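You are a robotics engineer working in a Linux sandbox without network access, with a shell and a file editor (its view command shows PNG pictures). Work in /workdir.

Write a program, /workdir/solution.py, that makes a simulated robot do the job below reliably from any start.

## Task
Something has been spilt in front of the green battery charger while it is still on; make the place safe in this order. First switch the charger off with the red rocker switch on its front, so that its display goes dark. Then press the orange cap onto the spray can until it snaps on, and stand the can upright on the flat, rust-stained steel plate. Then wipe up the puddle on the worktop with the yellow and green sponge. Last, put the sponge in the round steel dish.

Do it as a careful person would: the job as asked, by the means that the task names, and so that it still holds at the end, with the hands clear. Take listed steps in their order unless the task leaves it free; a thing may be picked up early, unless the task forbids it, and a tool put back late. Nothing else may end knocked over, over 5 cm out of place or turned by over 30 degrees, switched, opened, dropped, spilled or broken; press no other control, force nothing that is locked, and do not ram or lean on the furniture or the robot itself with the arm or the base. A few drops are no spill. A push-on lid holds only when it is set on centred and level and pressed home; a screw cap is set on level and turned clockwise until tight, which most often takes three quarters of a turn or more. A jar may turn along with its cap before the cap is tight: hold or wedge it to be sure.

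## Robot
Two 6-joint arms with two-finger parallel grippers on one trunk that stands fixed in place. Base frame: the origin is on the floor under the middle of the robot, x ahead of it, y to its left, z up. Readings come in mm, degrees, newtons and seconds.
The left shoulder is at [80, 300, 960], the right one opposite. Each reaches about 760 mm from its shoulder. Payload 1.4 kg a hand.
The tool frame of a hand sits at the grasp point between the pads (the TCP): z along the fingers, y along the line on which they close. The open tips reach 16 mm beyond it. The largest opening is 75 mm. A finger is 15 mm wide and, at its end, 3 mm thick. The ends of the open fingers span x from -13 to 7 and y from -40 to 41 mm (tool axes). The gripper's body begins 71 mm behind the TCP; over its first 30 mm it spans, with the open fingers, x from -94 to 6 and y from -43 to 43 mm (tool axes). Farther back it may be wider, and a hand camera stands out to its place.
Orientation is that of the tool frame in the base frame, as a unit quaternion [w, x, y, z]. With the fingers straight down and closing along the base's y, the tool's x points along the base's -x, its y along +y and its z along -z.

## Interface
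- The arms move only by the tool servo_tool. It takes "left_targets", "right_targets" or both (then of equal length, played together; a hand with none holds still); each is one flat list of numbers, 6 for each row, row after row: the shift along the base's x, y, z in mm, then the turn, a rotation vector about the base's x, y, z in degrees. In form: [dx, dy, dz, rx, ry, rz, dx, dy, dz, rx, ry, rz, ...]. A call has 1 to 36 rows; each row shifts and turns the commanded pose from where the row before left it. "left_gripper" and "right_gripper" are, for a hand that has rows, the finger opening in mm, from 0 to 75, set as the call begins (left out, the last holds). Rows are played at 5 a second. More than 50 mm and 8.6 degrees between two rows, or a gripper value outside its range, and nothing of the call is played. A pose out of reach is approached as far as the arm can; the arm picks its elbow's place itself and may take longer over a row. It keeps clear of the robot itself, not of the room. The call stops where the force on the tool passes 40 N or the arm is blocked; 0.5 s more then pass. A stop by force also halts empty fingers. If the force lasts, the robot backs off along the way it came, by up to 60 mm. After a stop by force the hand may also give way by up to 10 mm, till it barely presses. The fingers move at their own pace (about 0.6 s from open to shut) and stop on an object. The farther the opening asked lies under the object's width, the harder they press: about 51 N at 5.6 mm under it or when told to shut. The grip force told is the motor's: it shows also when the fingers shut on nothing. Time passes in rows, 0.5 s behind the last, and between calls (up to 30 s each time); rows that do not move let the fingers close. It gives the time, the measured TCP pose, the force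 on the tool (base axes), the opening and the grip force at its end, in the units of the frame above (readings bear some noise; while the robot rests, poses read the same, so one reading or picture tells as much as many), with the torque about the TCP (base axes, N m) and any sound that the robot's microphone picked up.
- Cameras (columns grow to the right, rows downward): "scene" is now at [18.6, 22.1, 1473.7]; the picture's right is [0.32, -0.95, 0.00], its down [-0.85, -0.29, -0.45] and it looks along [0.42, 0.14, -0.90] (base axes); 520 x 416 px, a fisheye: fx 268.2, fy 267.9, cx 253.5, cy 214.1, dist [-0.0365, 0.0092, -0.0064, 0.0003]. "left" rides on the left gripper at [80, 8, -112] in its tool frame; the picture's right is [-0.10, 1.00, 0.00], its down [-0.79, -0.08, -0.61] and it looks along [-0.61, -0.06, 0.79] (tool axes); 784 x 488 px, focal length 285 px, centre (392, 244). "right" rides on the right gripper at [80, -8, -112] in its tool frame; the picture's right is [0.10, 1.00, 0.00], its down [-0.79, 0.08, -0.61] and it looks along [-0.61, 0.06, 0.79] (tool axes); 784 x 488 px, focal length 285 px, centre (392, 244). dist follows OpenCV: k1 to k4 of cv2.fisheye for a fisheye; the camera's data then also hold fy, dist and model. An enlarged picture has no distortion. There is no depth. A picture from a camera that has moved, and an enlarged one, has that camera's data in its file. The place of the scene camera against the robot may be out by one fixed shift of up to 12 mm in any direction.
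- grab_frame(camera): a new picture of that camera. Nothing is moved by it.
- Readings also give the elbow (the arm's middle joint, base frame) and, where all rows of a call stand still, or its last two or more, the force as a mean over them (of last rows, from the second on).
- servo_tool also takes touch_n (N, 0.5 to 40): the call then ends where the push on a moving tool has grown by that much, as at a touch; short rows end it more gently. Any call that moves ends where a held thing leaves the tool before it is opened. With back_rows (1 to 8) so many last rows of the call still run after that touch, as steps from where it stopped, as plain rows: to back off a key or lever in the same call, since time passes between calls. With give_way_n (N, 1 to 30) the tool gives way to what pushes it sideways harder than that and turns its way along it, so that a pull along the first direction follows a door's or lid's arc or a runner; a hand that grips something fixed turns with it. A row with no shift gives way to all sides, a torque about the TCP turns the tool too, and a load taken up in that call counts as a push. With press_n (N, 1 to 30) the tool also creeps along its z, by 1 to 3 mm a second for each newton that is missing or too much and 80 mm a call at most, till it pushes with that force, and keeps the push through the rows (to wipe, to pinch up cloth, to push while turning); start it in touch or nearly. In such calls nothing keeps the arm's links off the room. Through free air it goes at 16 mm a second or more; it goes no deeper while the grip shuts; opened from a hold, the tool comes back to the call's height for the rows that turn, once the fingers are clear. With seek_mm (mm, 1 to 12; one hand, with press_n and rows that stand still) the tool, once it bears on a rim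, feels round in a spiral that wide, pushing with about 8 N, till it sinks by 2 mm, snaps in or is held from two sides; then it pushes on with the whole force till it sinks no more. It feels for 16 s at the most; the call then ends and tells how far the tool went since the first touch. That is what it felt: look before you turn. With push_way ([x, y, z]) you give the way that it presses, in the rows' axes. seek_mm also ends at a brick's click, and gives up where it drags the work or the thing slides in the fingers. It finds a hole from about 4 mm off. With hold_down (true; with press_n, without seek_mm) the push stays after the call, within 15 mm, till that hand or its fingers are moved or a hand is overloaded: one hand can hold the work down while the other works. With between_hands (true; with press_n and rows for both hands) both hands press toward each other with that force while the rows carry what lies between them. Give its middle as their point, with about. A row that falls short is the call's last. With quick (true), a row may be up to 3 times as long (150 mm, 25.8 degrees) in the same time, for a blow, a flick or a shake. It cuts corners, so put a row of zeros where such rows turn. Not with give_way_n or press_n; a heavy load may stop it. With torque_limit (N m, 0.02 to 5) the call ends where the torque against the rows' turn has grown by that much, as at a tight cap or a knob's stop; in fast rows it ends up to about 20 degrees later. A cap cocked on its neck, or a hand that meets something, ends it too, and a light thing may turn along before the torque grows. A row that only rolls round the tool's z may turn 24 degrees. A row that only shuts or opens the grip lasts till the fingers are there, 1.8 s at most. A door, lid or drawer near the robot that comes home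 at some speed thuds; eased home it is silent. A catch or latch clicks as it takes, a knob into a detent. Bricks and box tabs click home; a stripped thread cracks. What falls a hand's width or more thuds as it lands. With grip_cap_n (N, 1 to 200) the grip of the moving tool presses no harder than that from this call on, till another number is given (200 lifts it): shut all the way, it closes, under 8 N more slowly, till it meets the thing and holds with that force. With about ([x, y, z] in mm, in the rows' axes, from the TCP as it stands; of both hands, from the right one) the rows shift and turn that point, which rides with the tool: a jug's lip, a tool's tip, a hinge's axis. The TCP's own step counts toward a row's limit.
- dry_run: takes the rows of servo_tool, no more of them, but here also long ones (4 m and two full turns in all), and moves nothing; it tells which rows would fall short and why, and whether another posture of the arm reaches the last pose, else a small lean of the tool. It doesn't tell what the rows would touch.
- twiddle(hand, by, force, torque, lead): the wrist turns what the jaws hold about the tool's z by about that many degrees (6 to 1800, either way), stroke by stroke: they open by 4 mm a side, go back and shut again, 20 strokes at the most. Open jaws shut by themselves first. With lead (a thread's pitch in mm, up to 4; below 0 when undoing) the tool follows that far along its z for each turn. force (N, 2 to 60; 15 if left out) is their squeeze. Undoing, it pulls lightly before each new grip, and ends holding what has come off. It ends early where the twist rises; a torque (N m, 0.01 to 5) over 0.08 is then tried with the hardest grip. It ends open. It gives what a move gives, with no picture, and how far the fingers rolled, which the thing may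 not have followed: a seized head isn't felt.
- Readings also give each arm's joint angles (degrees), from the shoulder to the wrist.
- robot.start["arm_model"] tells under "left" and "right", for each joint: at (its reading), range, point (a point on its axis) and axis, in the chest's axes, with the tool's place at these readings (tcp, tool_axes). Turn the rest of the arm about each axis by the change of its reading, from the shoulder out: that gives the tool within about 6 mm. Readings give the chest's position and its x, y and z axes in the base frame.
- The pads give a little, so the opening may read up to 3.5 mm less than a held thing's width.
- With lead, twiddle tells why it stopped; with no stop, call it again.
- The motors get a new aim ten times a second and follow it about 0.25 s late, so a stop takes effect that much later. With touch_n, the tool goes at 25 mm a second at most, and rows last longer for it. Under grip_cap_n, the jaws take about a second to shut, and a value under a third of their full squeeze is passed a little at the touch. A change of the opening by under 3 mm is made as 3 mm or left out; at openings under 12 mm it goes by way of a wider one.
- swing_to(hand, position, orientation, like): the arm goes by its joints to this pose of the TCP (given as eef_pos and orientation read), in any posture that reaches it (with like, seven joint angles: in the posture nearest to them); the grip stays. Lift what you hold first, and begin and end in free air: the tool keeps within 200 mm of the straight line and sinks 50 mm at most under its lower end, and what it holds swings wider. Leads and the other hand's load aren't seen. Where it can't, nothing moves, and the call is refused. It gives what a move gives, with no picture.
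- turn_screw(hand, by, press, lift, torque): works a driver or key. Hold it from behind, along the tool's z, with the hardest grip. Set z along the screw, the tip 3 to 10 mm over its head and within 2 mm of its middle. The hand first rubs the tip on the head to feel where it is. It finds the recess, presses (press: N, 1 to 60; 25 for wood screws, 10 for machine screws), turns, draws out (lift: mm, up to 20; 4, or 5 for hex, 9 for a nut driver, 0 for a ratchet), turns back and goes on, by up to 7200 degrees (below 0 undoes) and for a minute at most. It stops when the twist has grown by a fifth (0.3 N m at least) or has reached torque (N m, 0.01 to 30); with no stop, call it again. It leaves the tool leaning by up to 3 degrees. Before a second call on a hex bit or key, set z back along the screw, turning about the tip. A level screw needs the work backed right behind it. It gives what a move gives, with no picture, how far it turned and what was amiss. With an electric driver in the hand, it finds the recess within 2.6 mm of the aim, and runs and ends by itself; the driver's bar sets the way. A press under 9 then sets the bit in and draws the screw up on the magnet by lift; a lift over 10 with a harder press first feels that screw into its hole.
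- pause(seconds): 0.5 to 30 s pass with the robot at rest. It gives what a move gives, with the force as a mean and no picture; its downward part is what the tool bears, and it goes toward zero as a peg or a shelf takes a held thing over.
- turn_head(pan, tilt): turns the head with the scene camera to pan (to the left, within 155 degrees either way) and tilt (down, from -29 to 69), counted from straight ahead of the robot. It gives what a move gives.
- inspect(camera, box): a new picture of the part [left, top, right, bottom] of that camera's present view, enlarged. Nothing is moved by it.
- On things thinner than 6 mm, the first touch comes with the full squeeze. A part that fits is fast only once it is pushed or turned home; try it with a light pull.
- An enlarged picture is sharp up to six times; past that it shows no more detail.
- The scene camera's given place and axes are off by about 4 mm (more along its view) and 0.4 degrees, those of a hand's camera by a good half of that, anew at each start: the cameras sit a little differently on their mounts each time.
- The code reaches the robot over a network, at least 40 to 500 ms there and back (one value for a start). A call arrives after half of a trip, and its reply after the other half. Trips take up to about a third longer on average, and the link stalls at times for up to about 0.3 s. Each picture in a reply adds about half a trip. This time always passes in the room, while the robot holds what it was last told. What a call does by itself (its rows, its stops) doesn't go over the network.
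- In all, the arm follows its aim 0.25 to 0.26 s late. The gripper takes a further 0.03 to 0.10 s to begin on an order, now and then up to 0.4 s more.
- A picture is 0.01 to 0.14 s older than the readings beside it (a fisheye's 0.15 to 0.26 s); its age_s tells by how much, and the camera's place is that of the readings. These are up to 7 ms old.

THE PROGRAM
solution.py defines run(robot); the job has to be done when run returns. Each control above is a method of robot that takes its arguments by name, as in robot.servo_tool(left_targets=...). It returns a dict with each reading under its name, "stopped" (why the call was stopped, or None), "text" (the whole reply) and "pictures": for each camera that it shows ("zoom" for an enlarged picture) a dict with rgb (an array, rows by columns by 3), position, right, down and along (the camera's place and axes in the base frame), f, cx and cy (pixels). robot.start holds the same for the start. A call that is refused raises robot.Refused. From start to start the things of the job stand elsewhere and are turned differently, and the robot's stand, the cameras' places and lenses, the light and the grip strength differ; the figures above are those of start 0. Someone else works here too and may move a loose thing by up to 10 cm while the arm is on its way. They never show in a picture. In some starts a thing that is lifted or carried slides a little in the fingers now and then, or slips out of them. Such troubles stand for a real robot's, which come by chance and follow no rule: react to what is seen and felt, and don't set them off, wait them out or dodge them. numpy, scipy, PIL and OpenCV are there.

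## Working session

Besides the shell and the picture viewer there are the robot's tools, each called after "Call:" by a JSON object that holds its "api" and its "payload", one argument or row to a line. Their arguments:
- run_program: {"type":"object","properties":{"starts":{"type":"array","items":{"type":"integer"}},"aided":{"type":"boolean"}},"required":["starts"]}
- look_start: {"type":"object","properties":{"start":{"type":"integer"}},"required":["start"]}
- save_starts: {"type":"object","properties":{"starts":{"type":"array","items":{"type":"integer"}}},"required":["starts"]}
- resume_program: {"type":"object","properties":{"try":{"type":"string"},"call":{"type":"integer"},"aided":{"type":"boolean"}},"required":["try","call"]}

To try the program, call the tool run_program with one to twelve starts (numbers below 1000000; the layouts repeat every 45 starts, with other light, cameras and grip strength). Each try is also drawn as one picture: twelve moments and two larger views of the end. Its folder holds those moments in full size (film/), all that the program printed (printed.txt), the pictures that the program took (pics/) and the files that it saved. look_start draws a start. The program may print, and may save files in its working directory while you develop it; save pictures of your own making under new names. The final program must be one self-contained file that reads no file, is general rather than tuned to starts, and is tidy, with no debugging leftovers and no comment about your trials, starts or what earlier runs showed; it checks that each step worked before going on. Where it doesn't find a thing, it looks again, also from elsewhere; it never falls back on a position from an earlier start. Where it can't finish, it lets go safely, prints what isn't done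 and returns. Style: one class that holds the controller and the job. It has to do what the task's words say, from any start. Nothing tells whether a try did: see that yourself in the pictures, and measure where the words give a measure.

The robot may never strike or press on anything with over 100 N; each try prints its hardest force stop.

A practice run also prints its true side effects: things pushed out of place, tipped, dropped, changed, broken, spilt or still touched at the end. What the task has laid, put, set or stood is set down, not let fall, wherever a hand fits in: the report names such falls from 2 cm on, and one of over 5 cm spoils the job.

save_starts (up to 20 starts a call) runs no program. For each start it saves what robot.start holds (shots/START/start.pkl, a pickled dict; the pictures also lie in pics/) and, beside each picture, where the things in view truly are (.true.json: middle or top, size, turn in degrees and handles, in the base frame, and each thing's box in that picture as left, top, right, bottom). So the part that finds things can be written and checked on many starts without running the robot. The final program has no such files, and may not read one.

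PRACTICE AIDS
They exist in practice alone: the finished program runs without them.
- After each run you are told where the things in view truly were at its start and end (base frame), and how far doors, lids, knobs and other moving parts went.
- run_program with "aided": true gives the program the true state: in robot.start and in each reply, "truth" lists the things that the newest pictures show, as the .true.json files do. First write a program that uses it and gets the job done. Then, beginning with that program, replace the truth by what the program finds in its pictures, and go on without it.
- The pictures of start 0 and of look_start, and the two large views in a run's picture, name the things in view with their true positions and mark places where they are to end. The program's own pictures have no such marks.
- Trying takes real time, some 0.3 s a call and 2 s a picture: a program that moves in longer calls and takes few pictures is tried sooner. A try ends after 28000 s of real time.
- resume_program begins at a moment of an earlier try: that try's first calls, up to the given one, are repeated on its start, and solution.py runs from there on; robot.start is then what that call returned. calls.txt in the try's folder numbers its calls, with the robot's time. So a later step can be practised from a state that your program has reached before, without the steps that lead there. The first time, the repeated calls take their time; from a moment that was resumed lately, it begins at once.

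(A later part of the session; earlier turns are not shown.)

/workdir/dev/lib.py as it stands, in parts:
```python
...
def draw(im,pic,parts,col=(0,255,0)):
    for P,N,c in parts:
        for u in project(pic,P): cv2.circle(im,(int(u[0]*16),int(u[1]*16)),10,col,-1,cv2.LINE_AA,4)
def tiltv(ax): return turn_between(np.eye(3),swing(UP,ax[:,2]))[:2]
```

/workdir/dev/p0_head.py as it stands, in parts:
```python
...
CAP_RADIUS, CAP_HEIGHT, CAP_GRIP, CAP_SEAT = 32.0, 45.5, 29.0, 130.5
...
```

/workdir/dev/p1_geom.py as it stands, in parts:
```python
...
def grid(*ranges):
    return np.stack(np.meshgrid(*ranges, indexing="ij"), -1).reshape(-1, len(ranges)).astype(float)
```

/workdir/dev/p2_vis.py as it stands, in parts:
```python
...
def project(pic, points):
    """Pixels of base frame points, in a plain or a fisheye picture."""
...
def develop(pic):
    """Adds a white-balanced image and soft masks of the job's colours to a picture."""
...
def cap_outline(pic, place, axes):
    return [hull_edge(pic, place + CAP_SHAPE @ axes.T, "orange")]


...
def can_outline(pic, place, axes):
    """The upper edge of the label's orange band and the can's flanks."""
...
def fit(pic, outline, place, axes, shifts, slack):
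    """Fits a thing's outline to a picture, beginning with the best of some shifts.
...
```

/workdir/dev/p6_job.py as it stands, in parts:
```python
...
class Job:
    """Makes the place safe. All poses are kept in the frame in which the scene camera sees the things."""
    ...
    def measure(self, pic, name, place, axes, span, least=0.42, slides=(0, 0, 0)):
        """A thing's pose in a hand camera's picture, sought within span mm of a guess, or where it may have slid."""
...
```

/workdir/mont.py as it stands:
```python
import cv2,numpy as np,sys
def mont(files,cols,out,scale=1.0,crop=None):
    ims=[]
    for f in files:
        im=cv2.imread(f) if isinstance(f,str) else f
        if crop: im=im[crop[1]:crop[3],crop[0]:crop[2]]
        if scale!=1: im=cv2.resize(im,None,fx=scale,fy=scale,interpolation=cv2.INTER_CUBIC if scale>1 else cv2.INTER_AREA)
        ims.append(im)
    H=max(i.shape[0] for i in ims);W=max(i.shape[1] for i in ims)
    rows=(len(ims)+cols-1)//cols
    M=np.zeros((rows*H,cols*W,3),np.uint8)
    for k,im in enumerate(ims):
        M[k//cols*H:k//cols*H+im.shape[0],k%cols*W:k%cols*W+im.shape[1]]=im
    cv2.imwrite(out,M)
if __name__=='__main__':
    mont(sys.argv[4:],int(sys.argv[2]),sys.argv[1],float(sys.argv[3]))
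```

```bash
cd /workdir; ls runs/048_start138; python3 -c "
import pickle,glob
f=sorted(glob.glob('runs/048_start138/pre*.pkl'))[0]
d=pickle.load(open(f,'rb')); print(d[1:])
"; cat dev/lib.py; sed -n 1,200p dev/p3_shapes.py | head -5; grep -n "def fit" -A62 dev/p2_vis.py; grep -n "def cap_outline" -B2 -A50 dev/p*.py | cut -d- -f3- | head -90
```

```text
calls.txt
film
film.png
fit05_cap.jpg
fit05_cap.pkl
fit11_cap.jpg
fit11_cap.pkl
fit13_cap.jpg
fit13_cap.pkl
fit15_cap.jpg
fit15_cap.pkl
fit16_cap.jpg
fit16_cap.pkl
fit17_cap.jpg
fit17_cap.pkl
fit18_can.jpg
fit18_can.pkl
fit19_cap.jpg
fit19_cap.pkl
fit20_can.jpg
fit20_can.pkl
fit21_cap.jpg
fit21_cap.pkl
fit22_can.jpg
fit22_can.pkl
log.txt
pics
post24.pkl
pre23.pkl
printed.txt
sc01.pkl
sc02.pkl
sc03.pkl
sc04.pkl
sc06.pkl
sc07.pkl
sc08.pkl
sc09.pkl
sc10.pkl
sc12.pkl
sc14.pkl
solution.py
((array([ 647.50918457,  250.40630432, 1048.84979458]), array([[ 9.83864357e-01, -1.78786298e-01,  6.81082437e-03],
       [ 1.78776819e-01,  9.83887658e-01,  1.98104657e-03],
       [-7.05527002e-03, -7.31463594e-04,  9.99974844e-01]])), (array([647.02203154, 249.9929532 , 910.        ]), array([[ 1.00000000e+00, -2.76338835e-08,  8.10926988e-07],
       [ 2.76364734e-08,  1.00000000e+00, -3.19374277e-06],
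       [-8.10926900e-07,  3.19374279e-06,  1.00000000e+00]])), (array([ 646.9689419 ,  249.30093535, 1079.6643674 ]), array([[-0.46185749,  0.07016301,  0.88417465],
       [ 0.0367292 ,  0.9975241 , -0.0599719 ],
       [-0.88619333,  0.00477656, -0.46329101]])), {'name': 'lid', 'centre': [647.0, 253.0, 1073.0], 'size': [66.0, 66.0, 46.0], 'yaw': -80.0, 'tilt': 2, 'foot_top_z': [1050.0, 1097.0]}, {'name': 'brake cleaner can', 'centre': [649.0, 251.0, 991.0], 'size': [66.0, 66.0, 162.0], 'yaw': -175.0, 'tilt': 0, 'foot_top_z': [910.0, 1071.0]})
import sys,json,pickle,glob,os
sys.path.insert(0,'/workdir')
from mont import mont
for f in ('p0_head','p1_geom','p2_vis','p3_shapes','p4_arm','p5_find'): exec(open(f'/workdir/dev/{f}.py').read())
np.set_printoptions(precision=1,suppress=True,linewidth=170)
def truth(i): return {t['name']:t for t in json.load(open(f'/workdir/shots/{i%45}/pics/000_scene.true.json'))['things']}
def foot(T,n): return np.r_[T[n]['centre'][:2],910.0]
def sponge_yaw(t):
    c=np.array(t['corners'])[:,:2]; e=[c[1]-c[0],c[2]-c[1]]; e.sort(key=np.linalg.norm); return heading(e[1])
def draw(im,pic,parts,col=(0,255,0)):
    for P,N,c in parts:
        for u in project(pic,P): cv2.circle(im,(int(u[0]*16),int(u[1]*16)),10,col,-1,cv2.LINE_AA,4)
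def tiltv(ax): return turn_between(np.eye(3),swing(UP,ax[:,2]))[:2]
CAP_SHAPE = np.vstack([ring(CAP_RADIUS, 0, 72)] + [
    ring(CAP_RADIUS - 4.6 + 4.6 * np.cos(a), CAP_HEIGHT - 4.6 + 4.6 * np.sin(a), 72)
    for a in np.radians([0, 30, 60, 90])])
ROCKER_SHAPE = np.vstack([rounded_rectangle(34, 22, 2, depth)[:, ::-1] for depth in (0, 7)])
CHARGER_SHAPE = np.vstack([
188:def fit(pic, outline, place, axes, shifts, slack):
189-    """Fits a thing's outline to a picture, beginning with the best of some shifts.
190-
191-    slack tells how free each of its three shifts (mm) and turns (degrees) is. An edge without
192-    a colour counts by its direction only, as print that runs along it may be taken for it.
193-    Gives the place, the axes and the share of the coloured edges that the picture bears out.
194-    """
195-    pixel = pic["f"] / np.linalg.norm(place - pic["position"])
196-    place = place + best_shift(pic, outline(pic, place, axes), shifts, 2.5 * pixel)
197-    moved, share = np.zeros(6), 0.0
198-    for millimetres in (5, 5, 4, 3, 2, 1.5, 1, 1):
199-        reach = max(millimetres * pixel, 2.5)
200-        parts = outline(pic, place, axes)
201-        points, normals = (np.vstack([part[k] for part in parts]) for k in (0, 1))
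202-        misses, sure = (np.hstack(column) for column in zip(*(find_edges(pic, *part, reach) for part in parts)))
203-        pixels = project(pic, points)
204-        nudges = [*np.eye(3), *(np.radians(np.cross(axis, points - place)) for axis in np.eye(3))]
205-        slopes = np.stack([np.sum((project(pic, points + 0.1 * n) - pixels) * normals, 1) / 0.1 for n in nudges], 1)
206-        plain = np.repeat(np.diag([part[2] is None for part in parts]), [len(part[0]) for part in parts], 0)
207-        slopes, prior = np.c_[slopes, pixel * plain], np.diag(1 / np.square([*slack, *[2] * len(parts)]))
208-        step = np.zeros(len(prior))
209-        for _ in range(4):
210-            weights = sure / (1 + ((misses - slopes @ step) / (0.35 * reach)) ** 2) ** 2 / (0.6 * pixel) ** 2
211-            step = np.linalg.solve(slopes.T @ (weights[:, None] * slopes) + prior,
212-                                   slopes.T @ (weights * misses) - prior[:, :6] @ moved)
213-        place, axes, moved = place + step[:3], turn(step[3:6]) @ axes, moved + step[:6]
214-        share = np.mean(((np.abs(misses - slopes @ step) < max(pixel, 1.5)) & (sure > 0.15))[~plain.any(1)])
215-    return place, axes, float(share)
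216-
217-


dev/p2_old.py:89:def cap_outline(pic, place, axes):
    return [hull_edge(pic, place + CAP_SHAPE @ axes.T, "orange")]


def rocker_outline(pic, place, axes):
    return [hull_edge(pic, place + ROCKER_SHAPE @ axes.T, "red")]


def charger_outline(pic, place, axes):
    return [hull_edge(pic, place + CHARGER_SHAPE @ axes.T, "teal")]


def plate_outline(pic, place, axes):
    return [hull_edge(pic, place + PLATE_SHAPE @ axes.T, "plate")]


def sponge_outline(pic, place, axes):
    return [hull_edge(pic, place + SPONGE_SHAPE @ axes.T, "sponge"),
            hull_edge(pic, place + SPONGE_SHAPE[SPONGE_SHAPE[:, 2] >= SPONGE_SEAM] @ axes.T, "green")]


def can_outline(pic, place, axes):
    """The upper edge of the label's orange band and the can's flanks."""
    eye = (pic["position"] - place) @ axes
    facing, half = heading(eye), np.degrees(np.arccos(CAN_RADIUS / max(np.hypot(eye[0], eye[1]), 40)))

    def edge(angles, heights, colour, inner):
        line = np.array([CAN_RADIUS * level(facing + a) + h * UP for a, h in np.broadcast(angles, heights)])
        return edge_points(pic, place + line @ axes.T, colour, place + axes @ (CAN_RADIUS * level(facing) + inner * UP))

    parts = [edge(np.linspace(-0.8, 0.8, 25) * half, BAND_TOP, "orange", 60)]
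    for side in (-half, half):
        parts.append(edge(side, [BAND_TOP - 3, BAND_TOP - 12], "orange", BAND_TOP - 6))
        parts.append(edge(side, [BAND_TOP - 13, 6], None, 60))
    return parts


def capped_can_outline(pic, place, axes):
    """The can with its cap's lower edge, seen from near, and with the cap's top and sides, seen from afar."""
    (points, normals, colour), *parts = can_outline(pic, place, axes)
    if apart(pic["position"], place) < 330:
        parts += [(points, normals, colour), (points + (CAP_SEAT - BAND_TOP) * axes[:, 2], -normals, colour)]
    if apart(pic["position"], place) > 218:
        points, normals, colour = cap_outline(pic, place + CAP_SEAT * axes[:, 2], axes)[0]
        upper = (points - place) @ axes[:, 2] > CAP_SEAT + 2
        parts.append((points[upper], normals[upper], colour))
    return parts


def best_shift(pic, parts, shifts, gap):
    """The shift that best puts each edge on a contrast, with its colour, if it has one, inside it only."""



dev/p2_vis.py:100:def cap_outline(pic, place, axes):
    return [hull_edge(pic, place + CAP_SHAPE @ axes.T, "orange")]


def rocker_outline(pic, place, axes):
    return [hull_edge(pic, place + ROCKER_SHAPE @ axes.T, "red")]


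def charger_outline(pic, place, axes):
    return [hull_edge(pic, place + CHARGER_SHAPE @ axes.T, "teal")]


def charger_side_outline(pic, place, axes):
    return [hull_edge(pic, place + CHARGER_SHAPE[CHARGER_SHAPE[:, 1] > 100] @ axes.T, "teal")]


def plate_outline(pic, place, axes):
    return [hull_edge(pic, place + PLATE_SHAPE @ axes.T, "plate")]


def sponge_outline(pic, place, axes):
    return [hull_edge(pic, place + SPONGE_SHAPE @ axes.T, "sponge"),
            hull_edge(pic, place + SPONGE_SHAPE[SPONGE_SHAPE[:, 2] >= SPONGE_SEAM] @ axes.T, "green")]


def can_outline(pic, place, axes):
    """The upper edge of the label's orange band and the can's flanks."""
    eye = (pic["position"] - place) @ axes
    facing, half = heading(eye), np.degrees(np.arccos(CAN_RADIUS / max(np.hypot(eye[0], eye[1]), 40)))

    def edge(angles, heights, colour, inner):
        line = np.array([CAN_RADIUS * level(facing + a) + h * UP for a, h in np.broadcast(angles, heights)])
        return edge_points(pic, place + line @ axes.T, colour, place + axes @ (CAN_RADIUS * level(facing) + inner * UP))
```

```bash
cd /workdir; cat > dev/an48.py <<'E'
exec(open('dev/lib.py').read()); exec(open('dev/p6_job.py').read())
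for run in sorted(glob.glob('runs/048_start*')):
  for f in sorted(glob.glob(run+'/p[ro][es]*[0-9].pkl'), key=lambda s:int(re.findall(r'(\d+)\.pkl',s)[0])):
    pic,(p,a),can,hand,l,c=pickle.load(open(f,'rb')); pic=develop(pic)
    try: cp,ca=Job.measure(None,pic,'can',*can,12,0.5)
    except RuntimeError: cp,ca=can; print('nocan')
    res=[]
    for slack in (3,):
        q,b,sh=fit(pic,cap_outline,p,a,grid(np.arange(-4,5,2),np.arange(-4,5,2),[0]),(20,20,20,slack,slack,3))
        rel=(q+22.75*b[:,2]-cp-81*ca[:,2])
        res.append(f'rel {rel} tilt {tiltv(b)-tiltv(ca)} sh {sh:.2f}')
    print(f[14:], 'true',np.array(l['centre'])-np.array(c['centre']),l['tilt'],c['tilt'],'|',*res,'cantilt',tiltv(ca),'camz',round(pic['position'][2]-p[2],1))
E
python3 dev/an48.py
```

```text
127/pre17.pkl true [-2.  1. 83.] 2 0 | rel [ 0.5  0.9 81.5] tilt [-0.2  0. ] sh 0.74 cantilt [-0.  0.] camz 29.4
127/post18.pkl true [-1.  0. 72.] 1 1 | rel [ 2.1 -0.7 70.3] tilt [-0.   1.5] sh 0.80 cantilt [-0.1 -0.1] camz 31.1
138/pre23.pkl true [-2.  2. 82.] 2 0 | rel [-1.5  1.6 80.2] tilt [0.2 0.9] sh 0.67 cantilt [0. 0.] camz 12.8
138/post24.pkl true [ 0.  1. 72.] 0 0 | rel [ 2.3 -0.5 70.7] tilt [0.3 1.5] sh 0.85 cantilt [-0.1  0. ] camz 14.0
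139/pre17.pkl true [-1.  1. 83.] 1 0 | rel [-1.   0.7 81.1] tilt [0.1 0.9] sh 0.56 cantilt [0. 0.] camz 11.2
139/post18.pkl true [ 0.  0. 72.] 1 0 | rel [ 1.8 -0.7 70.9] tilt [0.4 1.2] sh 0.84 cantilt [ 0.  -0.1] camz 12.2
140/pre17.pkl true [-1. -1. 83.] 1 0 | rel [-0.  -1.7 82.1] tilt [ 0.  -0.2] sh 0.75 cantilt [-0.1  0. ] camz 29.0
140/post18.pkl true [-1.  0. 72.] 1 1 | rel [ 1.9 -1.2 70.4] tilt [0.  1.3] sh 0.82 cantilt [-0.1 -0.1] camz 29.6
141/pre17.pkl true [ 1. -1. 84.] 2 0 | rel [-0.3 -1.  81.2] tilt [0.7 1.5] sh 0.63 cantilt [ 0.1 -0. ] camz -2.7
141/post18.pkl true [-1.  0. 72.] 0 0 | rel [-0.5  0.  70.3] tilt [0.3 0.8] sh 0.49 cantilt [ 0.1 -0. ] camz -0.6
142/pre19.pkl true [ 0.  1. 84.] 3 0 | rel [ 0.2  0.3 81.5] tilt [-0.3 -0.5] sh 0.61 cantilt [-0.  0.] camz 9.1
142/post20.pkl true [ 0.  0. 72.] 1 0 | rel [ 1.9 -0.6 70.9] tilt [0.3 0.9] sh 0.85 cantilt [-0.2  0. ] camz 10.0
143/pre17.pkl true [-2.  0. 82.] 2 0 | rel [-1.   0.  79.6] tilt [-0.2  0. ] sh 0.73 cantilt [ 0. -0.] camz 14.0
143/post18.pkl true [-1.  0. 72.] 1 1 | rel [ 2.1 -0.5 70.9] tilt [0.4 1.1] sh 0.86 cantilt [-0.1 -0.1] camz 14.3
144/pre17.pkl true [ 5.  0. 86.] 1 0 | rel [ 3.3  1.  83.5] tilt [0.5 0.5] sh 0.68 cantilt [-0. -0.] camz 6.3
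144/post18.pkl true [ 1. -1. 72.] 1 1 | rel [ 0.8 -1.3 70. ] tilt [1.4 2.9] sh 0.88 cantilt [ 0.6 -0.1] camz 9.0
145/pre19.pkl true [-1.  1. 81.] 1 0 | rel [-2.2  0.7 79.2] tilt [-0.9 -0.7] sh 0.67 cantilt [ 0.1 -0.1] camz 5.8
145/post20.pkl true [ 0.  1. 72.] 0 0 | rel [ 0.8 -0.8 71.4] tilt [0.3 0.5] sh 0.82 cantilt [-0.1 -0.1] camz 4.9
146/pre17.pkl true [-2.  1. 85.] 3 0 | rel [ 0.4 -0.5 81.2] tilt [1.4 1.8] sh 0.60 cantilt [-0. -0.] camz 54.0
146/post18.pkl true [-1.  0. 75.] 3 0 | rel [-1.2  0.1 74.2] tilt [ 1.2 -1. ] sh 0.61 cantilt [-0. -0.] camz 54.6
146/pre21.pkl true [-1.  0. 81.] 2 0 | rel [-0.4 -0.5 79.9] tilt [-0.4  0.3] sh 0.65 cantilt [-0. -0.] camz 54.1
146/post22.pkl true [-1.  0. 72.] 1 1 | rel [-2.   0.9 72.2] tilt [-0.7  0.3] sh 0.65 cantilt [-0.1 -0.1] camz 54.2
```

```bash
cd /workdir; cat > dev/an48b.py <<'E'
exec(open('dev/lib.py').read()); exec(open('dev/p6_job.py').read())
ims=[]
for f in ['138/post24','144/pre17','146/pre17','146/post22']:
    pic,(p,a),can,hand,l,c=pickle.load(open('runs/048_start'+f+'.pkl','rb')); pic=develop(pic)
    cp,ca=Job.measure(None,pic,'can',*can,12,0.5)
    q,b,sh=fit(pic,cap_outline,p,a,grid(np.arange(-4,5,2),np.arange(-4,5,2),[0]),(20,20,20,3,3,3))
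    im=pic['rgb'][...,::-1].copy()
    draw(im,pic,can_outline(pic,cp,ca),(255,0,0)); draw(im,pic,cap_outline(pic,q,b))
    print(im.shape,pic['f'])
    ims.append(im[::-1,::-1])
h=max(i.shape[0] for i in ims); w=max(i.shape[1] for i in ims)
ims=[cv2.copyMakeBorder(i,0,h-i.shape[0],0,w-i.shape[1],0) for i in ims]
cv2.imwrite('v/m1.png',np.vstack([np.hstack(ims[:2]),np.hstack(ims[2:])]))
E
python3 dev/an48b.py; grep -n "CAP_\|CAN_\|BAND_" dev/p0_head.py dev/p1_geom.py | head
```

```text
(488, 784, 3) 396.9
(488, 784, 3) 417.1
(488, 784, 3) 432.8
(488, 784, 3) 396.9
dev/p0_head.py:25:CAP_RADIUS, CAP_HEIGHT, CAP_GRIP, CAP_SEAT = 32.0, 45.5, 29.0, 130.5
dev/p0_head.py:26:CAN_RADIUS, CAN_HEIGHT, BAND_TOP = 32.1, 162.0, 126.0
dev/p0_head.py:27:CAN_GRIP, CAN_LIFT, CAN_WEIGHT = 114.0, 27.0, 1.8
```

View /workdir/v/m1.png

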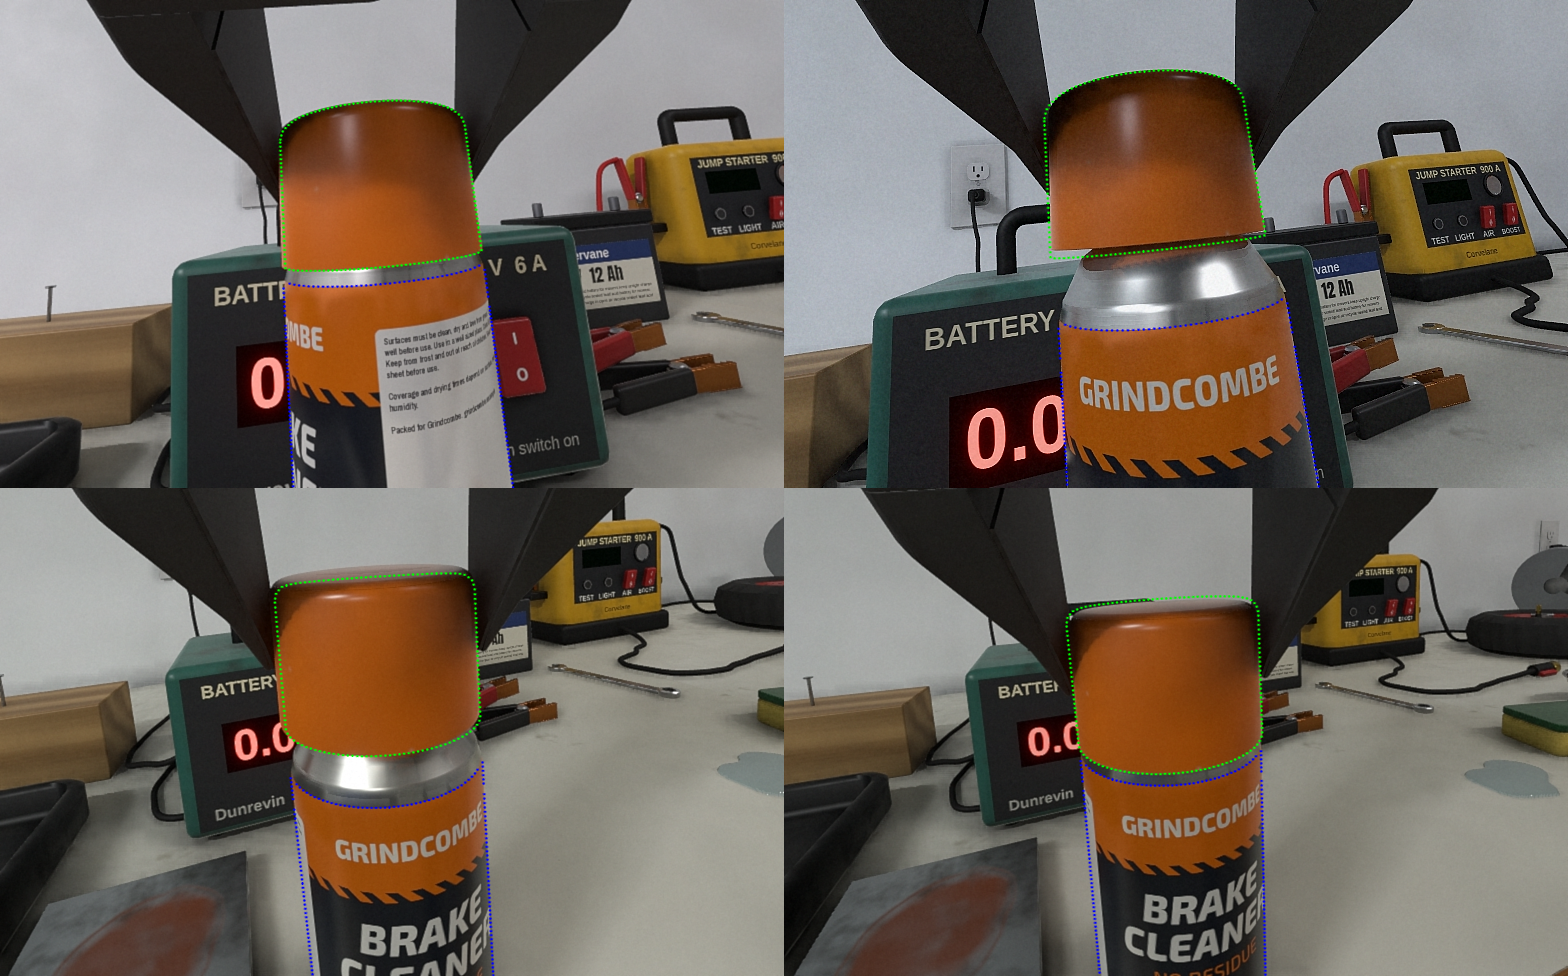

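```bash
cd /workdir; for s in 144 146 142 138; do echo == $s; grep -h "fit\|TRUTH" runs/048_start$s/log.txt | cut -c1-200; done
```

```text
== 144
fit05_cap take_cap/sight d [5.8 -4.7 -2.2] rot [2. 0.2 0.] share 0.94 shift [-6.  6.8 0.9] skew [-2. -0.2 0. ]
fit07_cap take_cap/sight d [1.3 2.4 -0.3] rot [-0. 0.2 -0.3] share 0.87 shift [-7.5 4.4 1. ] skew [-1.9 -0.4 -0. ]
fit09_cap take_cap/sight d [0.3 -0.6 -0.4] rot [0. 0.2 -0.1] share 0.88 shift [-7.9 5.  1.3] skew [-2. -0.6 -0. ]
fit10_cap cap_can/take_cap d [-2. 2.7 -1.1] rot [0.3 1.1 0.1] share 0.79
fit11_cap snap_cap/align_cap d [4.2 -2.2 1.2] rot [-0.3 -1.1 -0.1] share 0.60
fit12_can snap_cap/align_cap d [-5.6 0.5 1.1] rot [-0.3 -0.4 0.2] share 1.00 shift [-1.9 4.2 0.9] skew [-1.7 -0.2 -0. ]
fit13_cap snap_cap/align_cap d [-3.4 2.3 0.5] rot [0. -0.3 -0.] share 0.49
fit14_can snap_cap/align_cap d [-0.3 0. -0.1] rot [-0.1 -0.2 -0.] share 1.00 shift [-1.5 4.1 1.2] skew [-1.6 -0.  0. ]
fit15_cap snap_cap/align_cap d [-4.2 1.5 -2.6] rot [-0.7 0.1 0.2] share 0.60
fit16_can snap_cap/align_cap d [1. -1.6 1.1] rot [-0. -0. 0.1] share 1.00 shift [-2.5 5.7 0.1] skew [-1.6 -0.  0. ]
TRUTH pre off [5. 0. 86.] tilt 1 0 can [587.0, 190.0, 991.0] believed [-0.2 0.3 82.1] [0.3 -0.] radial -12 lean 66
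TRUTH post off [1. -1. 72.] tilt 1 1 can [588.0, 189.0, 991.0] believed [-3. -1.2 68.9] [0.4 1.1] radial -12 lean 64
== 146
fit05_cap take_cap/sight d [-14.3 -6.2 19.] rot [-2.3 -2.6 0.1] share 0.73 shift [ 16.5  4.3 -15.8] skew [2.3 2.6 0. ]
fit07_cap take_cap/sight d [1.6 2.5 0.1] rot [-0.1 -0.2 -0.1] share 0.60 shift [ 15.  1.8 -15.7] skew [ 2.3 2.8 -0. ]
fit09_cap take_cap/sight d [1.3 0.4 -0.2] rot [0.5 -0.5 0.2] share 0.60 shift [ 13.9  1.6 -15.5] skew [ 1.8 3.3 -0. ]
fit10_cap cap_can/take_cap d [-0.2 -0.1 0.6] rot [-0.5 0.3 -0.] share 0.56
fit11_cap snap_cap/align_cap d [-0.8 0.3 -0.4] rot [0.8 0.4 0.2] share 0.60
fit12_can snap_cap/align_cap d [1.1 9.1 -1.] rot [1.3 -0.6 0.3] share 0.85 shift [ 14.  -4.7 -13.9] skew [ 0.5 3.8 -0.1]
fit13_cap snap_cap/align_cap d [-0.1 0.2 0.1] rot [0.1 0.2 0.1] share 0.53
fit14_can snap_cap/align_cap d [-0.8 1.2 0.8] rot [0.1 -0.2 0.] share 0.87 shift [ 15.3 -5.6 -14.4] skew [ 0.4 4.1 -0.1]
fit15_cap snap_cap/align_cap d [3. -2.4 -2.] rot [-0.9 1. -0.3] share 0.53
fit16_can snap_cap/align_cap d [0.4 -3.6 2.1] rot [-0.1 -0. -0.1] share 0.91 shift [ 14.8 -2.2 -16.4] skew [ 0.5 4.1 -0.1]
TRUTH pre off [-2. 1. 85.] tilt 3 0 can [502.0, 204.0, 991.0] believed [-0.2 -1.1 82.3] [-0. -0.2] radial -13 lean 45
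TRUTH post off [-1. 0. 75.] tilt 3 0 can [500.0, 204.0, 991.0] believed [-0.8 -2.1 72.3] [0.2 -0.1] radial -13 lean 45
fit19_cap snap_cap/align_cap d [-2.4 2.2 2.] rot [0.9 -1.4 -0.1] share 0.54
fit20_can snap_cap/align_cap d [-2.5 1.4 0.] rot [-0. -0.1 -0.2] share 0.92 shift [ 17.4 -3.6 -16.5] skew [ 0.5 4.1 -0.1]
TRUTH pre off [-1. 0. 81.] tilt 2 0 can [500.0, 204.0, 991.0] believed [-0.2 -0.7 80.1] [-0.3 -0.3] radial -13 lean 44
TRUTH post off [-1. 0. 72.] tilt 1 1 can [499.0, 205.0, 991.0] believed [-1.7 0.8 71.1] [-0.4 -0.2] radial -13 lean 44
== 142
fit05_cap take_cap/sight d [-3.3 9.4 9.9] rot [1.3 -2. -0.2] share 0.90 shift [ 5.2 -8.1 -7.1] skew [-1.3 2.  0. ]
fit07_cap take_cap/sight d [1.1 0.1 -0.6] rot [-0. 0.1 0.4] share 0.80 shift [ 4. -8.1 -6.6] skew [-1.3 1.9 -0. ]
fit09_cap take_cap/sight d [-0.6 -1.8 -0.2] rot [0.1 0.2 -0.1] share 0.88 shift [ 4.5 -6.3 -6.3] skew [-1.4 1.7 -0. ]
fit10_cap cap_can/take_cap d [-2.8 -0.8 -1.7] rot [0.7 1.8 -0.3] share 0.71
fit11_cap snap_cap/align_cap d [4.3 -2.4 1.7] rot [-0.8 -1.7 -0.1] share 0.58
fit12_can snap_cap/align_cap d [-0.4 7.2 -1.6] rot [0.2 -0.3 -0.] share 1.00 shift [ 5.3 -13.3 -4.3] skew [-1.6 2. -0. ]
fit13_cap snap_cap/align_cap d [0.2 0.3 0.3] rot [-0.1 -0.3 0.] share 0.51
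fit14_can snap_cap/align_cap d [0.4 1. -0.1] rot [0.1 -0.1 0.1] share 1.00 shift [ 5. -14.2 -4.1] skew [-1.7 2.2 -0. ]
fit15_cap snap_cap/align_cap d [-1.5 0.3 -1.9] rot [0.4 0.9 0.4] share 0.58
fit16_can snap_cap/align_cap d [0.5 -7.5 1.3] rot [-0.1 0. 0.] share 1.00 shift [ 4.4 -6.7 -5.4] skew [-1.6 2.2 -0. ]
fit17_cap snap_cap/align_cap d [-1.3 1. -4.7] rot [0.4 -0.5 0.3] share 0.64
fit18_can snap_cap/align_cap d [-0.6 -2.3 0.4] rot [-0. -0. 0.] share 1.00 shift [ 5.1 -4.5 -5.8] skew [-1.6 2.2 -0. ]
TRUTH pre off [0. 1. 84.] tilt 3 0 can [524.0, 200.0, 991.0] believed [0.6 -0.5 81.1] [0. -0.1] radial -13 lean 66
TRUTH post off [0. 0. 72.] tilt 1 0 can [524.0, 200.0, 991.0] believed [1.2 0. 69.4] [0.5 -0.] radial -13 lean 66
== 138
fit05_cap take_cap/sight d [4.5 8.2 -15.6] rot [2.6 3.1 0.7] share 0.94 shift [-8.5 -5.  9.4] skew [-2.5 -3.1 0. ]
fit11_cap take_cap/sight d [4.3 8.5 -15.4] rot [2.5 3.1 0.7] share 0.97 shift [-8.5 -5.3 9.6] skew [-2.5 -3.2 0. ]
fit13_cap take_cap/sight d [1.5 2.7 -0.1] rot [0. -0.1 -1.1] share 0.86 shift [-9.9 -8.  9.8] skew [-2.5 -3.  0. ]
fit15_cap take_cap/sight d [0.8 -0.7 -0.1] rot [0. 0.1 -0.] share 0.86 shift [-10.7 -7.3  9.9] skew [-2.5 -3.1 0. ]
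fit16_cap cap_can/take_cap d [0.7 2.3 -0.3] rot [0. 0.2 0.] share 0.84
fit17_cap snap_cap/align_cap d [-0.4 -0.6 0.5] rot [-0.4 -0.3 -0.] share 0.60
fit18_can snap_cap/align_cap d [-6.8 -3.8 1.8] rot [-0.9 -0.6 -0.2] share 1.00 shift [-3.2 -4.5 9.2] skew [-1.7 -2.5 -0. ]
fit19_cap snap_cap/align_cap d [-1.4 0.4 0.5] rot [0.2 -0.6 0.] share 0.53
fit20_can snap_cap/align_cap d [0.1 -0.2 -0.3] rot [-0.1 -0.3 -0.] share 1.00 shift [-2.9 -4.5 9.9] skew [-1.6 -2.2 -0. ]
fit21_cap snap_cap/align_cap d [1.5 -0.6 -1.] rot [-0. 1.2 -0.7] share 0.64
fit22_can snap_cap/align_cap d [1.9 -0.9 2.1] rot [-0. -0. 0.1] share 1.00 shift [-4.7 -3.6 7.9] skew [-1.6 -2.2 -0. ]
TRUTH pre off [-2. 2. 82.] tilt 2 0 can [649.0, 251.0, 991.0] believed [0.6 0.5 80.6] [-0.1 0.4] radial -4 lean 62
TRUTH post off [0. 1. 72.] tilt 0 0 can [647.0, 251.0, 991.0] believed [0.3 0.4 70.4] [-0.3 0.9] radial -4 lean 62
```

```bash
cd /workdir; sed -n 1,187p dev/p2_vis.py
```

```text
# ---------------------------------------------------------------- pictures

def project(pic, points):
    """Pixels of base frame points, in a plain or a fisheye picture."""
    seen = (np.asarray(points, float) - pic["position"]) @ np.array([pic["right"], pic["down"], pic["along"]]).T
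    scale = 1 / np.maximum(seen[..., 2], 1.0)
    if pic.get("model") == "fisheye":
        across = np.maximum(np.hypot(seen[..., 0], seen[..., 1]), 1e-9)
        angle = np.arctan2(across, seen[..., 2])
        scale = angle * np.polyval([*pic["dist"][::-1], 1.0], angle ** 2) / across
    return seen[..., :2] * scale[..., None] * [pic["f"], pic.get("fy", pic["f"])] + [pic["cx"] - 0.5, pic["cy"] - 0.5]


def rays(pic, pixels):
    flat = (np.asarray(pixels, float) - [pic["cx"] - 0.5, pic["cy"] - 0.5]) / pic["f"]
    return unit(flat @ np.array([pic["right"], pic["down"]]) + pic["along"])


def at_height(pic, pixels, height):
    """Where the rays of these pixels meet a level plane."""
    way = rays(pic, pixels)
    return pic["position"] + way * ((height - pic["position"][2]) / way[..., 2:])


def carried(pic, rotation, shift):
    """The same picture, with its camera's pose told in another frame."""
    return dict(pic, position=rotation @ pic["position"] + shift,
                **{way: rotation @ pic[way] for way in ("right", "down", "along")})


def sample(image, pixels):
    """Image values at fractional pixels; zero outside the picture."""
    flat = np.float32(pixels).reshape(-1, 2)
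    padded = np.vstack([flat, np.zeros((-len(flat) % 512, 2), np.float32)]).reshape(-1, 512, 2)
    values = cv2.remap(image, padded, None, cv2.INTER_LINEAR).reshape(-1, *image.shape[2:])
    return values[:len(flat)].reshape(*np.shape(pixels)[:-1], *image.shape[2:])


def in_picture(pic, pixels, margin=0.0):
    size = np.array(pic["rgb"].shape[1::-1])
    return np.all((pixels >= margin) & (pixels <= size - 1 - margin), -1)


def balanced(image):
    """The image with its pale surfaces made grey, whether the light is warm or cold."""
    colours, gains = image[::2, ::2].reshape(-1, 3), np.ones(3, np.float32)
    red, green, blue = np.log(colours + 0.001).T
    bright = (colours.max(1) > 0.3) & (colours.max(1) < 0.97)
    pale = bright & (np.abs(red - blue - 0.1) < 0.4) & (np.abs(green - (red + blue) / 2) < 0.09)
    for _ in range(3):
        if pale.mean() > 0.03:
            white = np.median(colours[pale], 0)
            gains = white.mean() / white
        pale = bright & (np.min(colours * gains, 1) > 0.8 * np.max(colours * gains, 1))
    return image * gains


def develop(pic):
    """Adds a white-balanced image and soft masks of the job's colours to a picture."""
    image = balanced(cv2.GaussianBlur(np.float32(pic["rgb"]) / 255, (0, 0), 0.9))
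    hue, saturation, value = cv2.split(cv2.cvtColor(image, cv2.COLOR_RGB2HSV))
    masks = {}
    for name, (middle, spread, least) in COLOURS.items():
        masks[name] = np.float32(np.clip((spread - np.abs(wrap(hue - middle))) / (0.3 * spread), 0, 1)
                                 * np.clip((saturation - least) / min(least, 0.12), 0, 1)
                                 * np.clip((value - 0.06) / 0.06, 0, 1))
    masks["sponge"] = np.minimum(masks["green"] + masks["yellow"], 1)
    masks["rust"] *= np.clip((0.62 - saturation) / 0.08, 0, 1)
    masks["plate"] = np.minimum(masks["steel"] * (saturation < 0.3) + masks["rust"], 1)
    masks["plate"] *= np.clip((value - 0.15) / 0.1, 0, 1)
    masks["glow"] *= np.clip((value - 0.45) / 0.1, 0, 1)
    masks["red"] = np.maximum(masks["red"], masks["glow"])
    return dict(pic, image=image, value=value, saturation=saturation, **masks)


def blobs(mask, least):
    """Pixel lists of the patches of a soft mask, the largest first."""
    count, labels, stats, _ = cv2.connectedComponentsWithStats(np.uint8(mask > 0.5))
    order = sorted(range(1, count), key=lambda k: -stats[k, cv2.CC_STAT_AREA])
    return [np.argwhere(labels == k)[:, ::-1] for k in order if stats[k, cv2.CC_STAT_AREA] >= least]


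def edge_points(pic, line, colour, middle, spacing=1.5):
    """Evenly spaced points on a 3D polyline, with picture normals that point away from a middle."""
    along = np.r_[0, np.cumsum(np.linalg.norm(np.diff(project(pic, line), axis=0), axis=1))]
    step = spacing * pic["f"] / np.linalg.norm(line[0] - pic["position"])
    marks = np.arange(step / 2, max(along[-1], step), step)
    points, ahead = (np.stack([np.interp(marks + d, along, line[:, k]) for k in range(3)], 1) for d in (0, 0.01))
    pixels = project(pic, points)
    normals = unit(project(pic, ahead) - pixels) @ [[0, 1], [-1, 0]]
    normals *= np.sign(np.sum(normals * (pixels - project(pic, middle))))
    return points, normals, colour


def hull_edge(pic, points, colour):
    corners = cv2.convexHull(np.float32(project(pic, points)), returnPoints=False)[:, 0]
    return edge_points(pic, points[np.r_[corners, corners[0]]], colour, points.mean(0))


def cap_outline(pic, place, axes):
    return [hull_edge(pic, place + CAP_SHAPE @ axes.T, "orange")]


def rocker_outline(pic, place, axes):
    return [hull_edge(pic, place + ROCKER_SHAPE @ axes.T, "red")]


def charger_outline(pic, place, axes):
    return [hull_edge(pic, place + CHARGER_SHAPE @ axes.T, "teal")]


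def charger_side_outline(pic, place, axes):
    return [hull_edge(pic, place + CHARGER_SHAPE[CHARGER_SHAPE[:, 1] > 100] @ axes.T, "teal")]


def plate_outline(pic, place, axes):
    return [hull_edge(pic, place + PLATE_SHAPE @ axes.T, "plate")]


def sponge_outline(pic, place, axes):
    return [hull_edge(pic, place + SPONGE_SHAPE @ axes.T, "sponge"),
            hull_edge(pic, place + SPONGE_SHAPE[SPONGE_SHAPE[:, 2] >= SPONGE_SEAM] @ axes.T, "green")]


def can_outline(pic, place, axes):
    """The upper edge of the label's orange band and the can's flanks."""
    eye = (pic["position"] - place) @ axes
    facing, half = heading(eye), np.degrees(np.arccos(CAN_RADIUS / max(np.hypot(eye[0], eye[1]), 40)))

    def edge(angles, heights, colour, inner):
        line = np.array([CAN_RADIUS * level(facing + a) + h * UP for a, h in np.broadcast(angles, heights)])
        return edge_points(pic, place + line @ axes.T, colour, place + axes @ (CAN_RADIUS * level(facing) + inner * UP))

    parts = [edge(np.linspace(-0.8, 0.8, 25) * half, BAND_TOP, "orange", 60)]
    for side in (-half, half):
        parts.append(edge(side, [BAND_TOP - 2, BAND_TOP - 11], "orange", BAND_TOP - 6))
        parts.append(edge(side, [BAND_TOP - 13, 6], None, 60))
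    return parts


def capped_can_outline(pic, place, axes):
    """The can with its cap's flanks and, as far as they show from that distance, the cap's lower edge and top."""
    (points, normals, colour), *parts = can_outline(pic, place, axes)
    distance = apart(pic["position"], place)
    if distance < 330:
        parts += [(points, normals, colour), (points + (CAP_SEAT - BAND_TOP) * axes[:, 2], -normals, colour)]
    points, normals, colour = cap_outline(pic, place + CAP_SEAT * axes[:, 2], axes)[0]
    height = (points - place) @ axes[:, 2] - CAP_SEAT
    shown = (height > 2) & ((height < 22) | (distance > 218))
    return parts + [(points[shown], normals[shown], colour)]


def best_shift(pic, parts, shifts, gap):
    """The shift that best puts each edge on a contrast, with its colour, if it has one, inside it only."""
    score, window = np.zeros(len(shifts)), (int(gap) | 1,) * 2
    for points, normals, colour in parts:
        layer = cv2.blur(pic[colour or "value"], window)
        pixels, step = project(pic, points[::2] + shifts[:, None]), gap * normals[::2]
        if colour:
            gain = sample(layer, pixels - step) - sample(layer, pixels + step)
        else:
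            contrast = np.abs(sample(layer, pixels - step / 2) - sample(layer, pixels + step / 2))
            gain = 0.12 * np.minimum(contrast / 0.15, 1)
        score += np.sum(gain * in_picture(pic, pixels, gap), 1)
    return shifts[np.argmax(score)]


def find_edges(pic, points, normals, colour, reach):
    """How far along each normal the picture's edge lies, in pixels, and how sure that is."""
    offsets = np.arange(-np.ceil(reach) - 4, np.ceil(reach) + 5)
    pixels = project(pic, points)[:, None] + offsets[:, None] * normals[:, None]
    strip = sample(pic["image"], pixels)
    change = strip[:, 2:] - strip[:, :-2]
    if colour in ("orange", "red"):
        change = 1.5 * change - 1.25 * change.mean(2, keepdims=True)
    contrast = np.linalg.norm(change, axis=2) / (0.25 + strip[:, 1:-1].max(2))
    before, peak, after = contrast[:, 2:-4], contrast[:, 3:-3], contrast[:, 4:-2]
    score = np.minimum(peak / 0.08, 1 + peak) * ((peak >= before) & (peak > after) & (peak > 0.025))
    if colour:
        mask = sample(pic[colour], pixels)
        score = score * np.clip(mask[:, :-8] - mask[:, 8:], 0, 1)
    score = score * np.exp(-0.5 * (offsets[4:-4] / reach) ** 2) * in_picture(pic, pixels[:, 4:-4], 4)
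    best = np.arange(len(points)), np.argmax(score, 1)
    fine = 0.5 * (before[best] - after[best]) / np.minimum(before[best] - 2 * peak[best] + after[best], -1e-6)
    return offsets[4:-4][best[1]] + np.clip(fine, -1, 1), np.minimum(score[best], 1) * (1 if colour else 0.2)
```

```bash
cd /workdir; python3 mont.py v/m1.png 2 1 runs/048_start144/fit{09,10,11,13,15}_cap.jpg runs/048_start142/fit17_cap.jpg
```

```text
(no output)
```

View /workdir/v/m1.png

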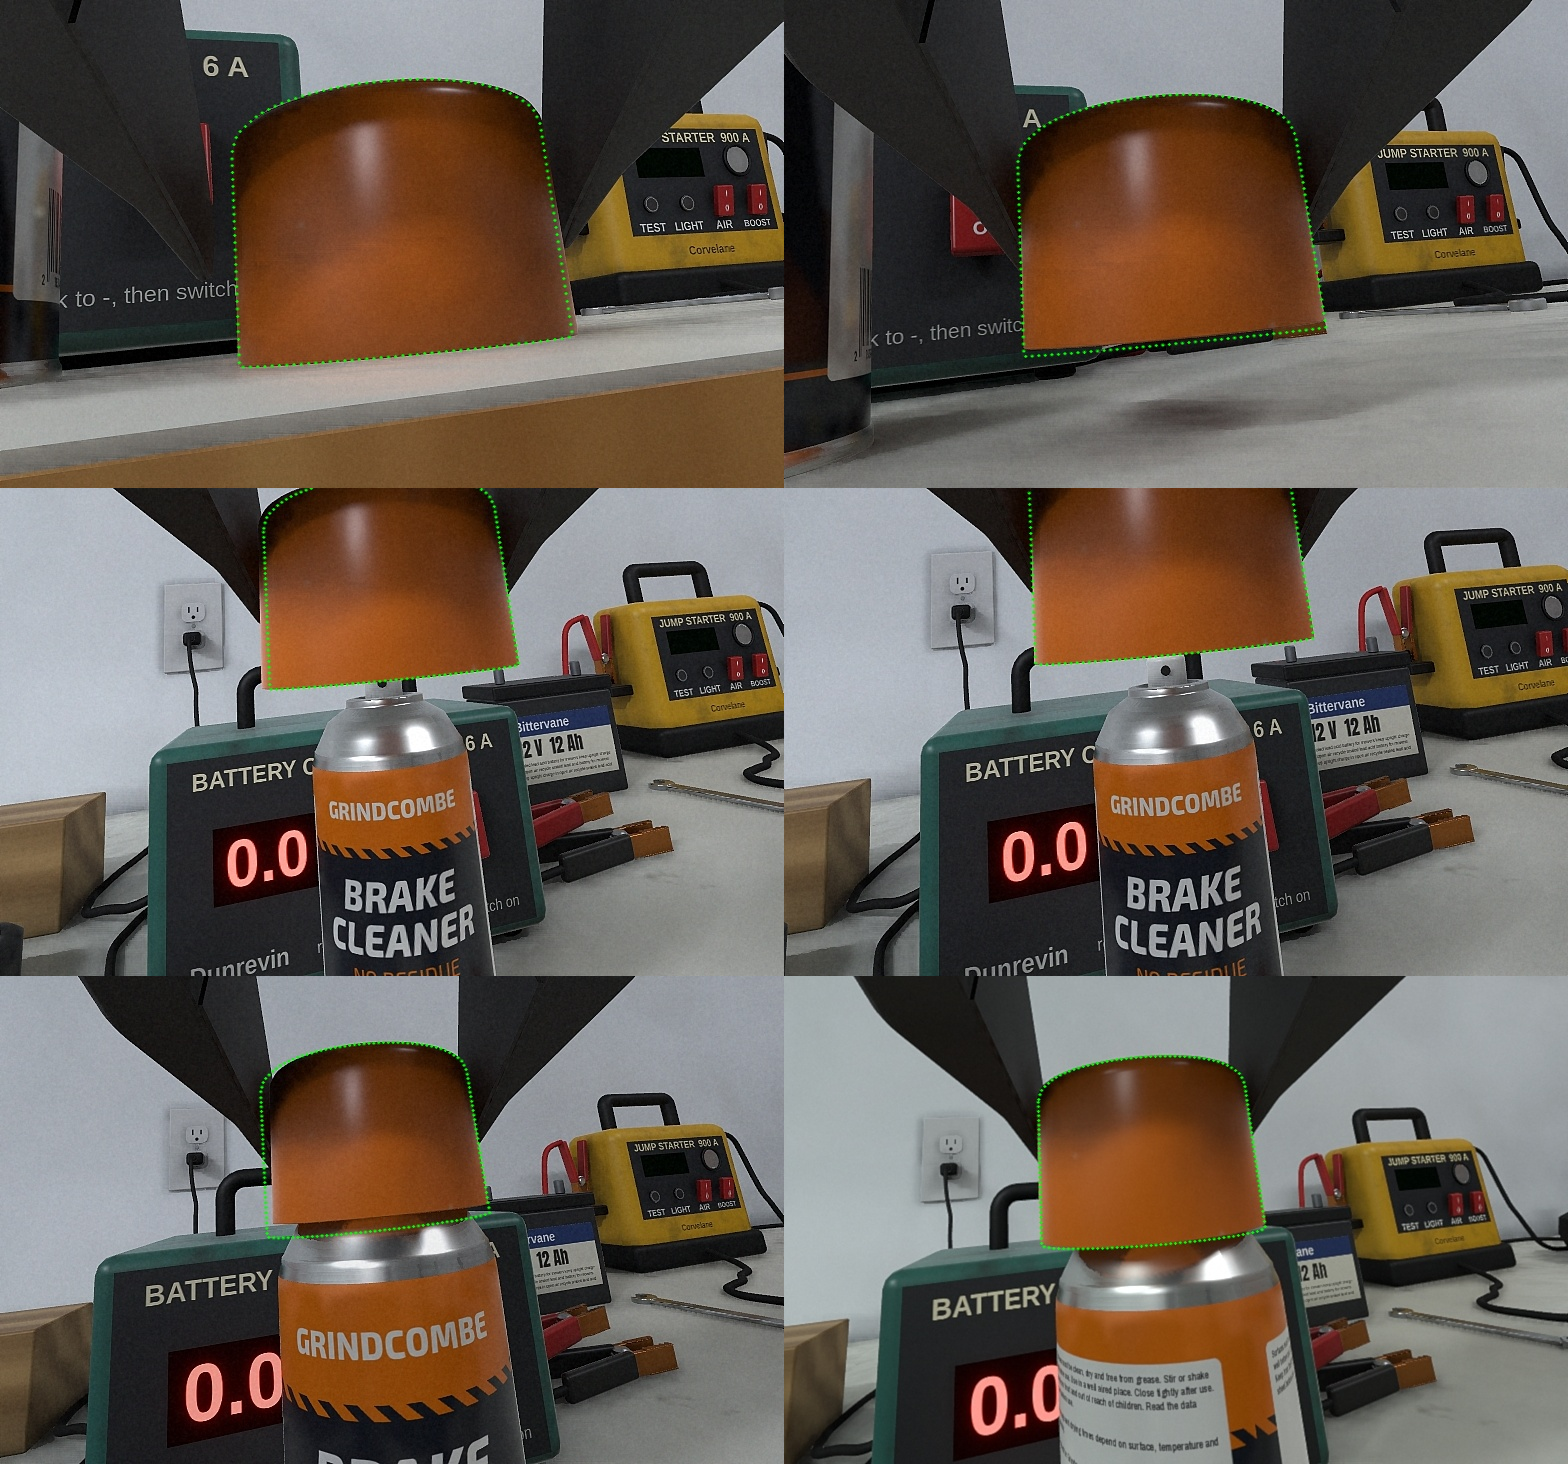

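```bash
cd /workdir; cat > dev/an48c.py <<'E'
exec(open('dev/lib.py').read()); exec(open('dev/p6_job.py').read())
ims=[]
for f in ['138/post24','140/post18','139/post18','145/post20','142/post20','146/post22']:
    pic,(p,a),can,hand,l,c=pickle.load(open('runs/048_start'+f+'.pkl','rb')); pic=develop(pic)
    cp,ca=Job.measure(None,pic,'can',*can,12,0.5)
    u=project(pic,cp+140*ca[:,2]); x,y=int(u[0]),int(u[1])
    S=2
    im=cv2.resize(pic['rgb'][...,::-1],None,fx=S,fy=S,interpolation=cv2.INTER_CUBIC)
    im=np.uint8(255*(im/255.)**0.65)
    for parts,col in ((can_outline(pic,cp,ca),(255,0,0)),(cap_outline(pic,cp+CAP_SEAT*ca[:,2],ca),(0,255,0))):
        for P,N,cc in parts:
            for v in (project(pic,P[::2])+0.5)*S-0.5: cv2.circle(im,(int(v[0]*16),int(v[1]*16)),14,col,-1,cv2.LINE_AA,4)
    im=cv2.copyMakeBorder(im,400,400,400,400,0)
    ims.append(im[400+y*S-240:400+y*S+330,400+x*S-270:400+x*S+270][::-1,::-1])
cv2.imwrite('v/m1.png',np.vstack([np.hstack(ims[:3]),np.hstack(ims[3:])]))
E
python3 dev/an48c.py
```

```text
(no output)
```

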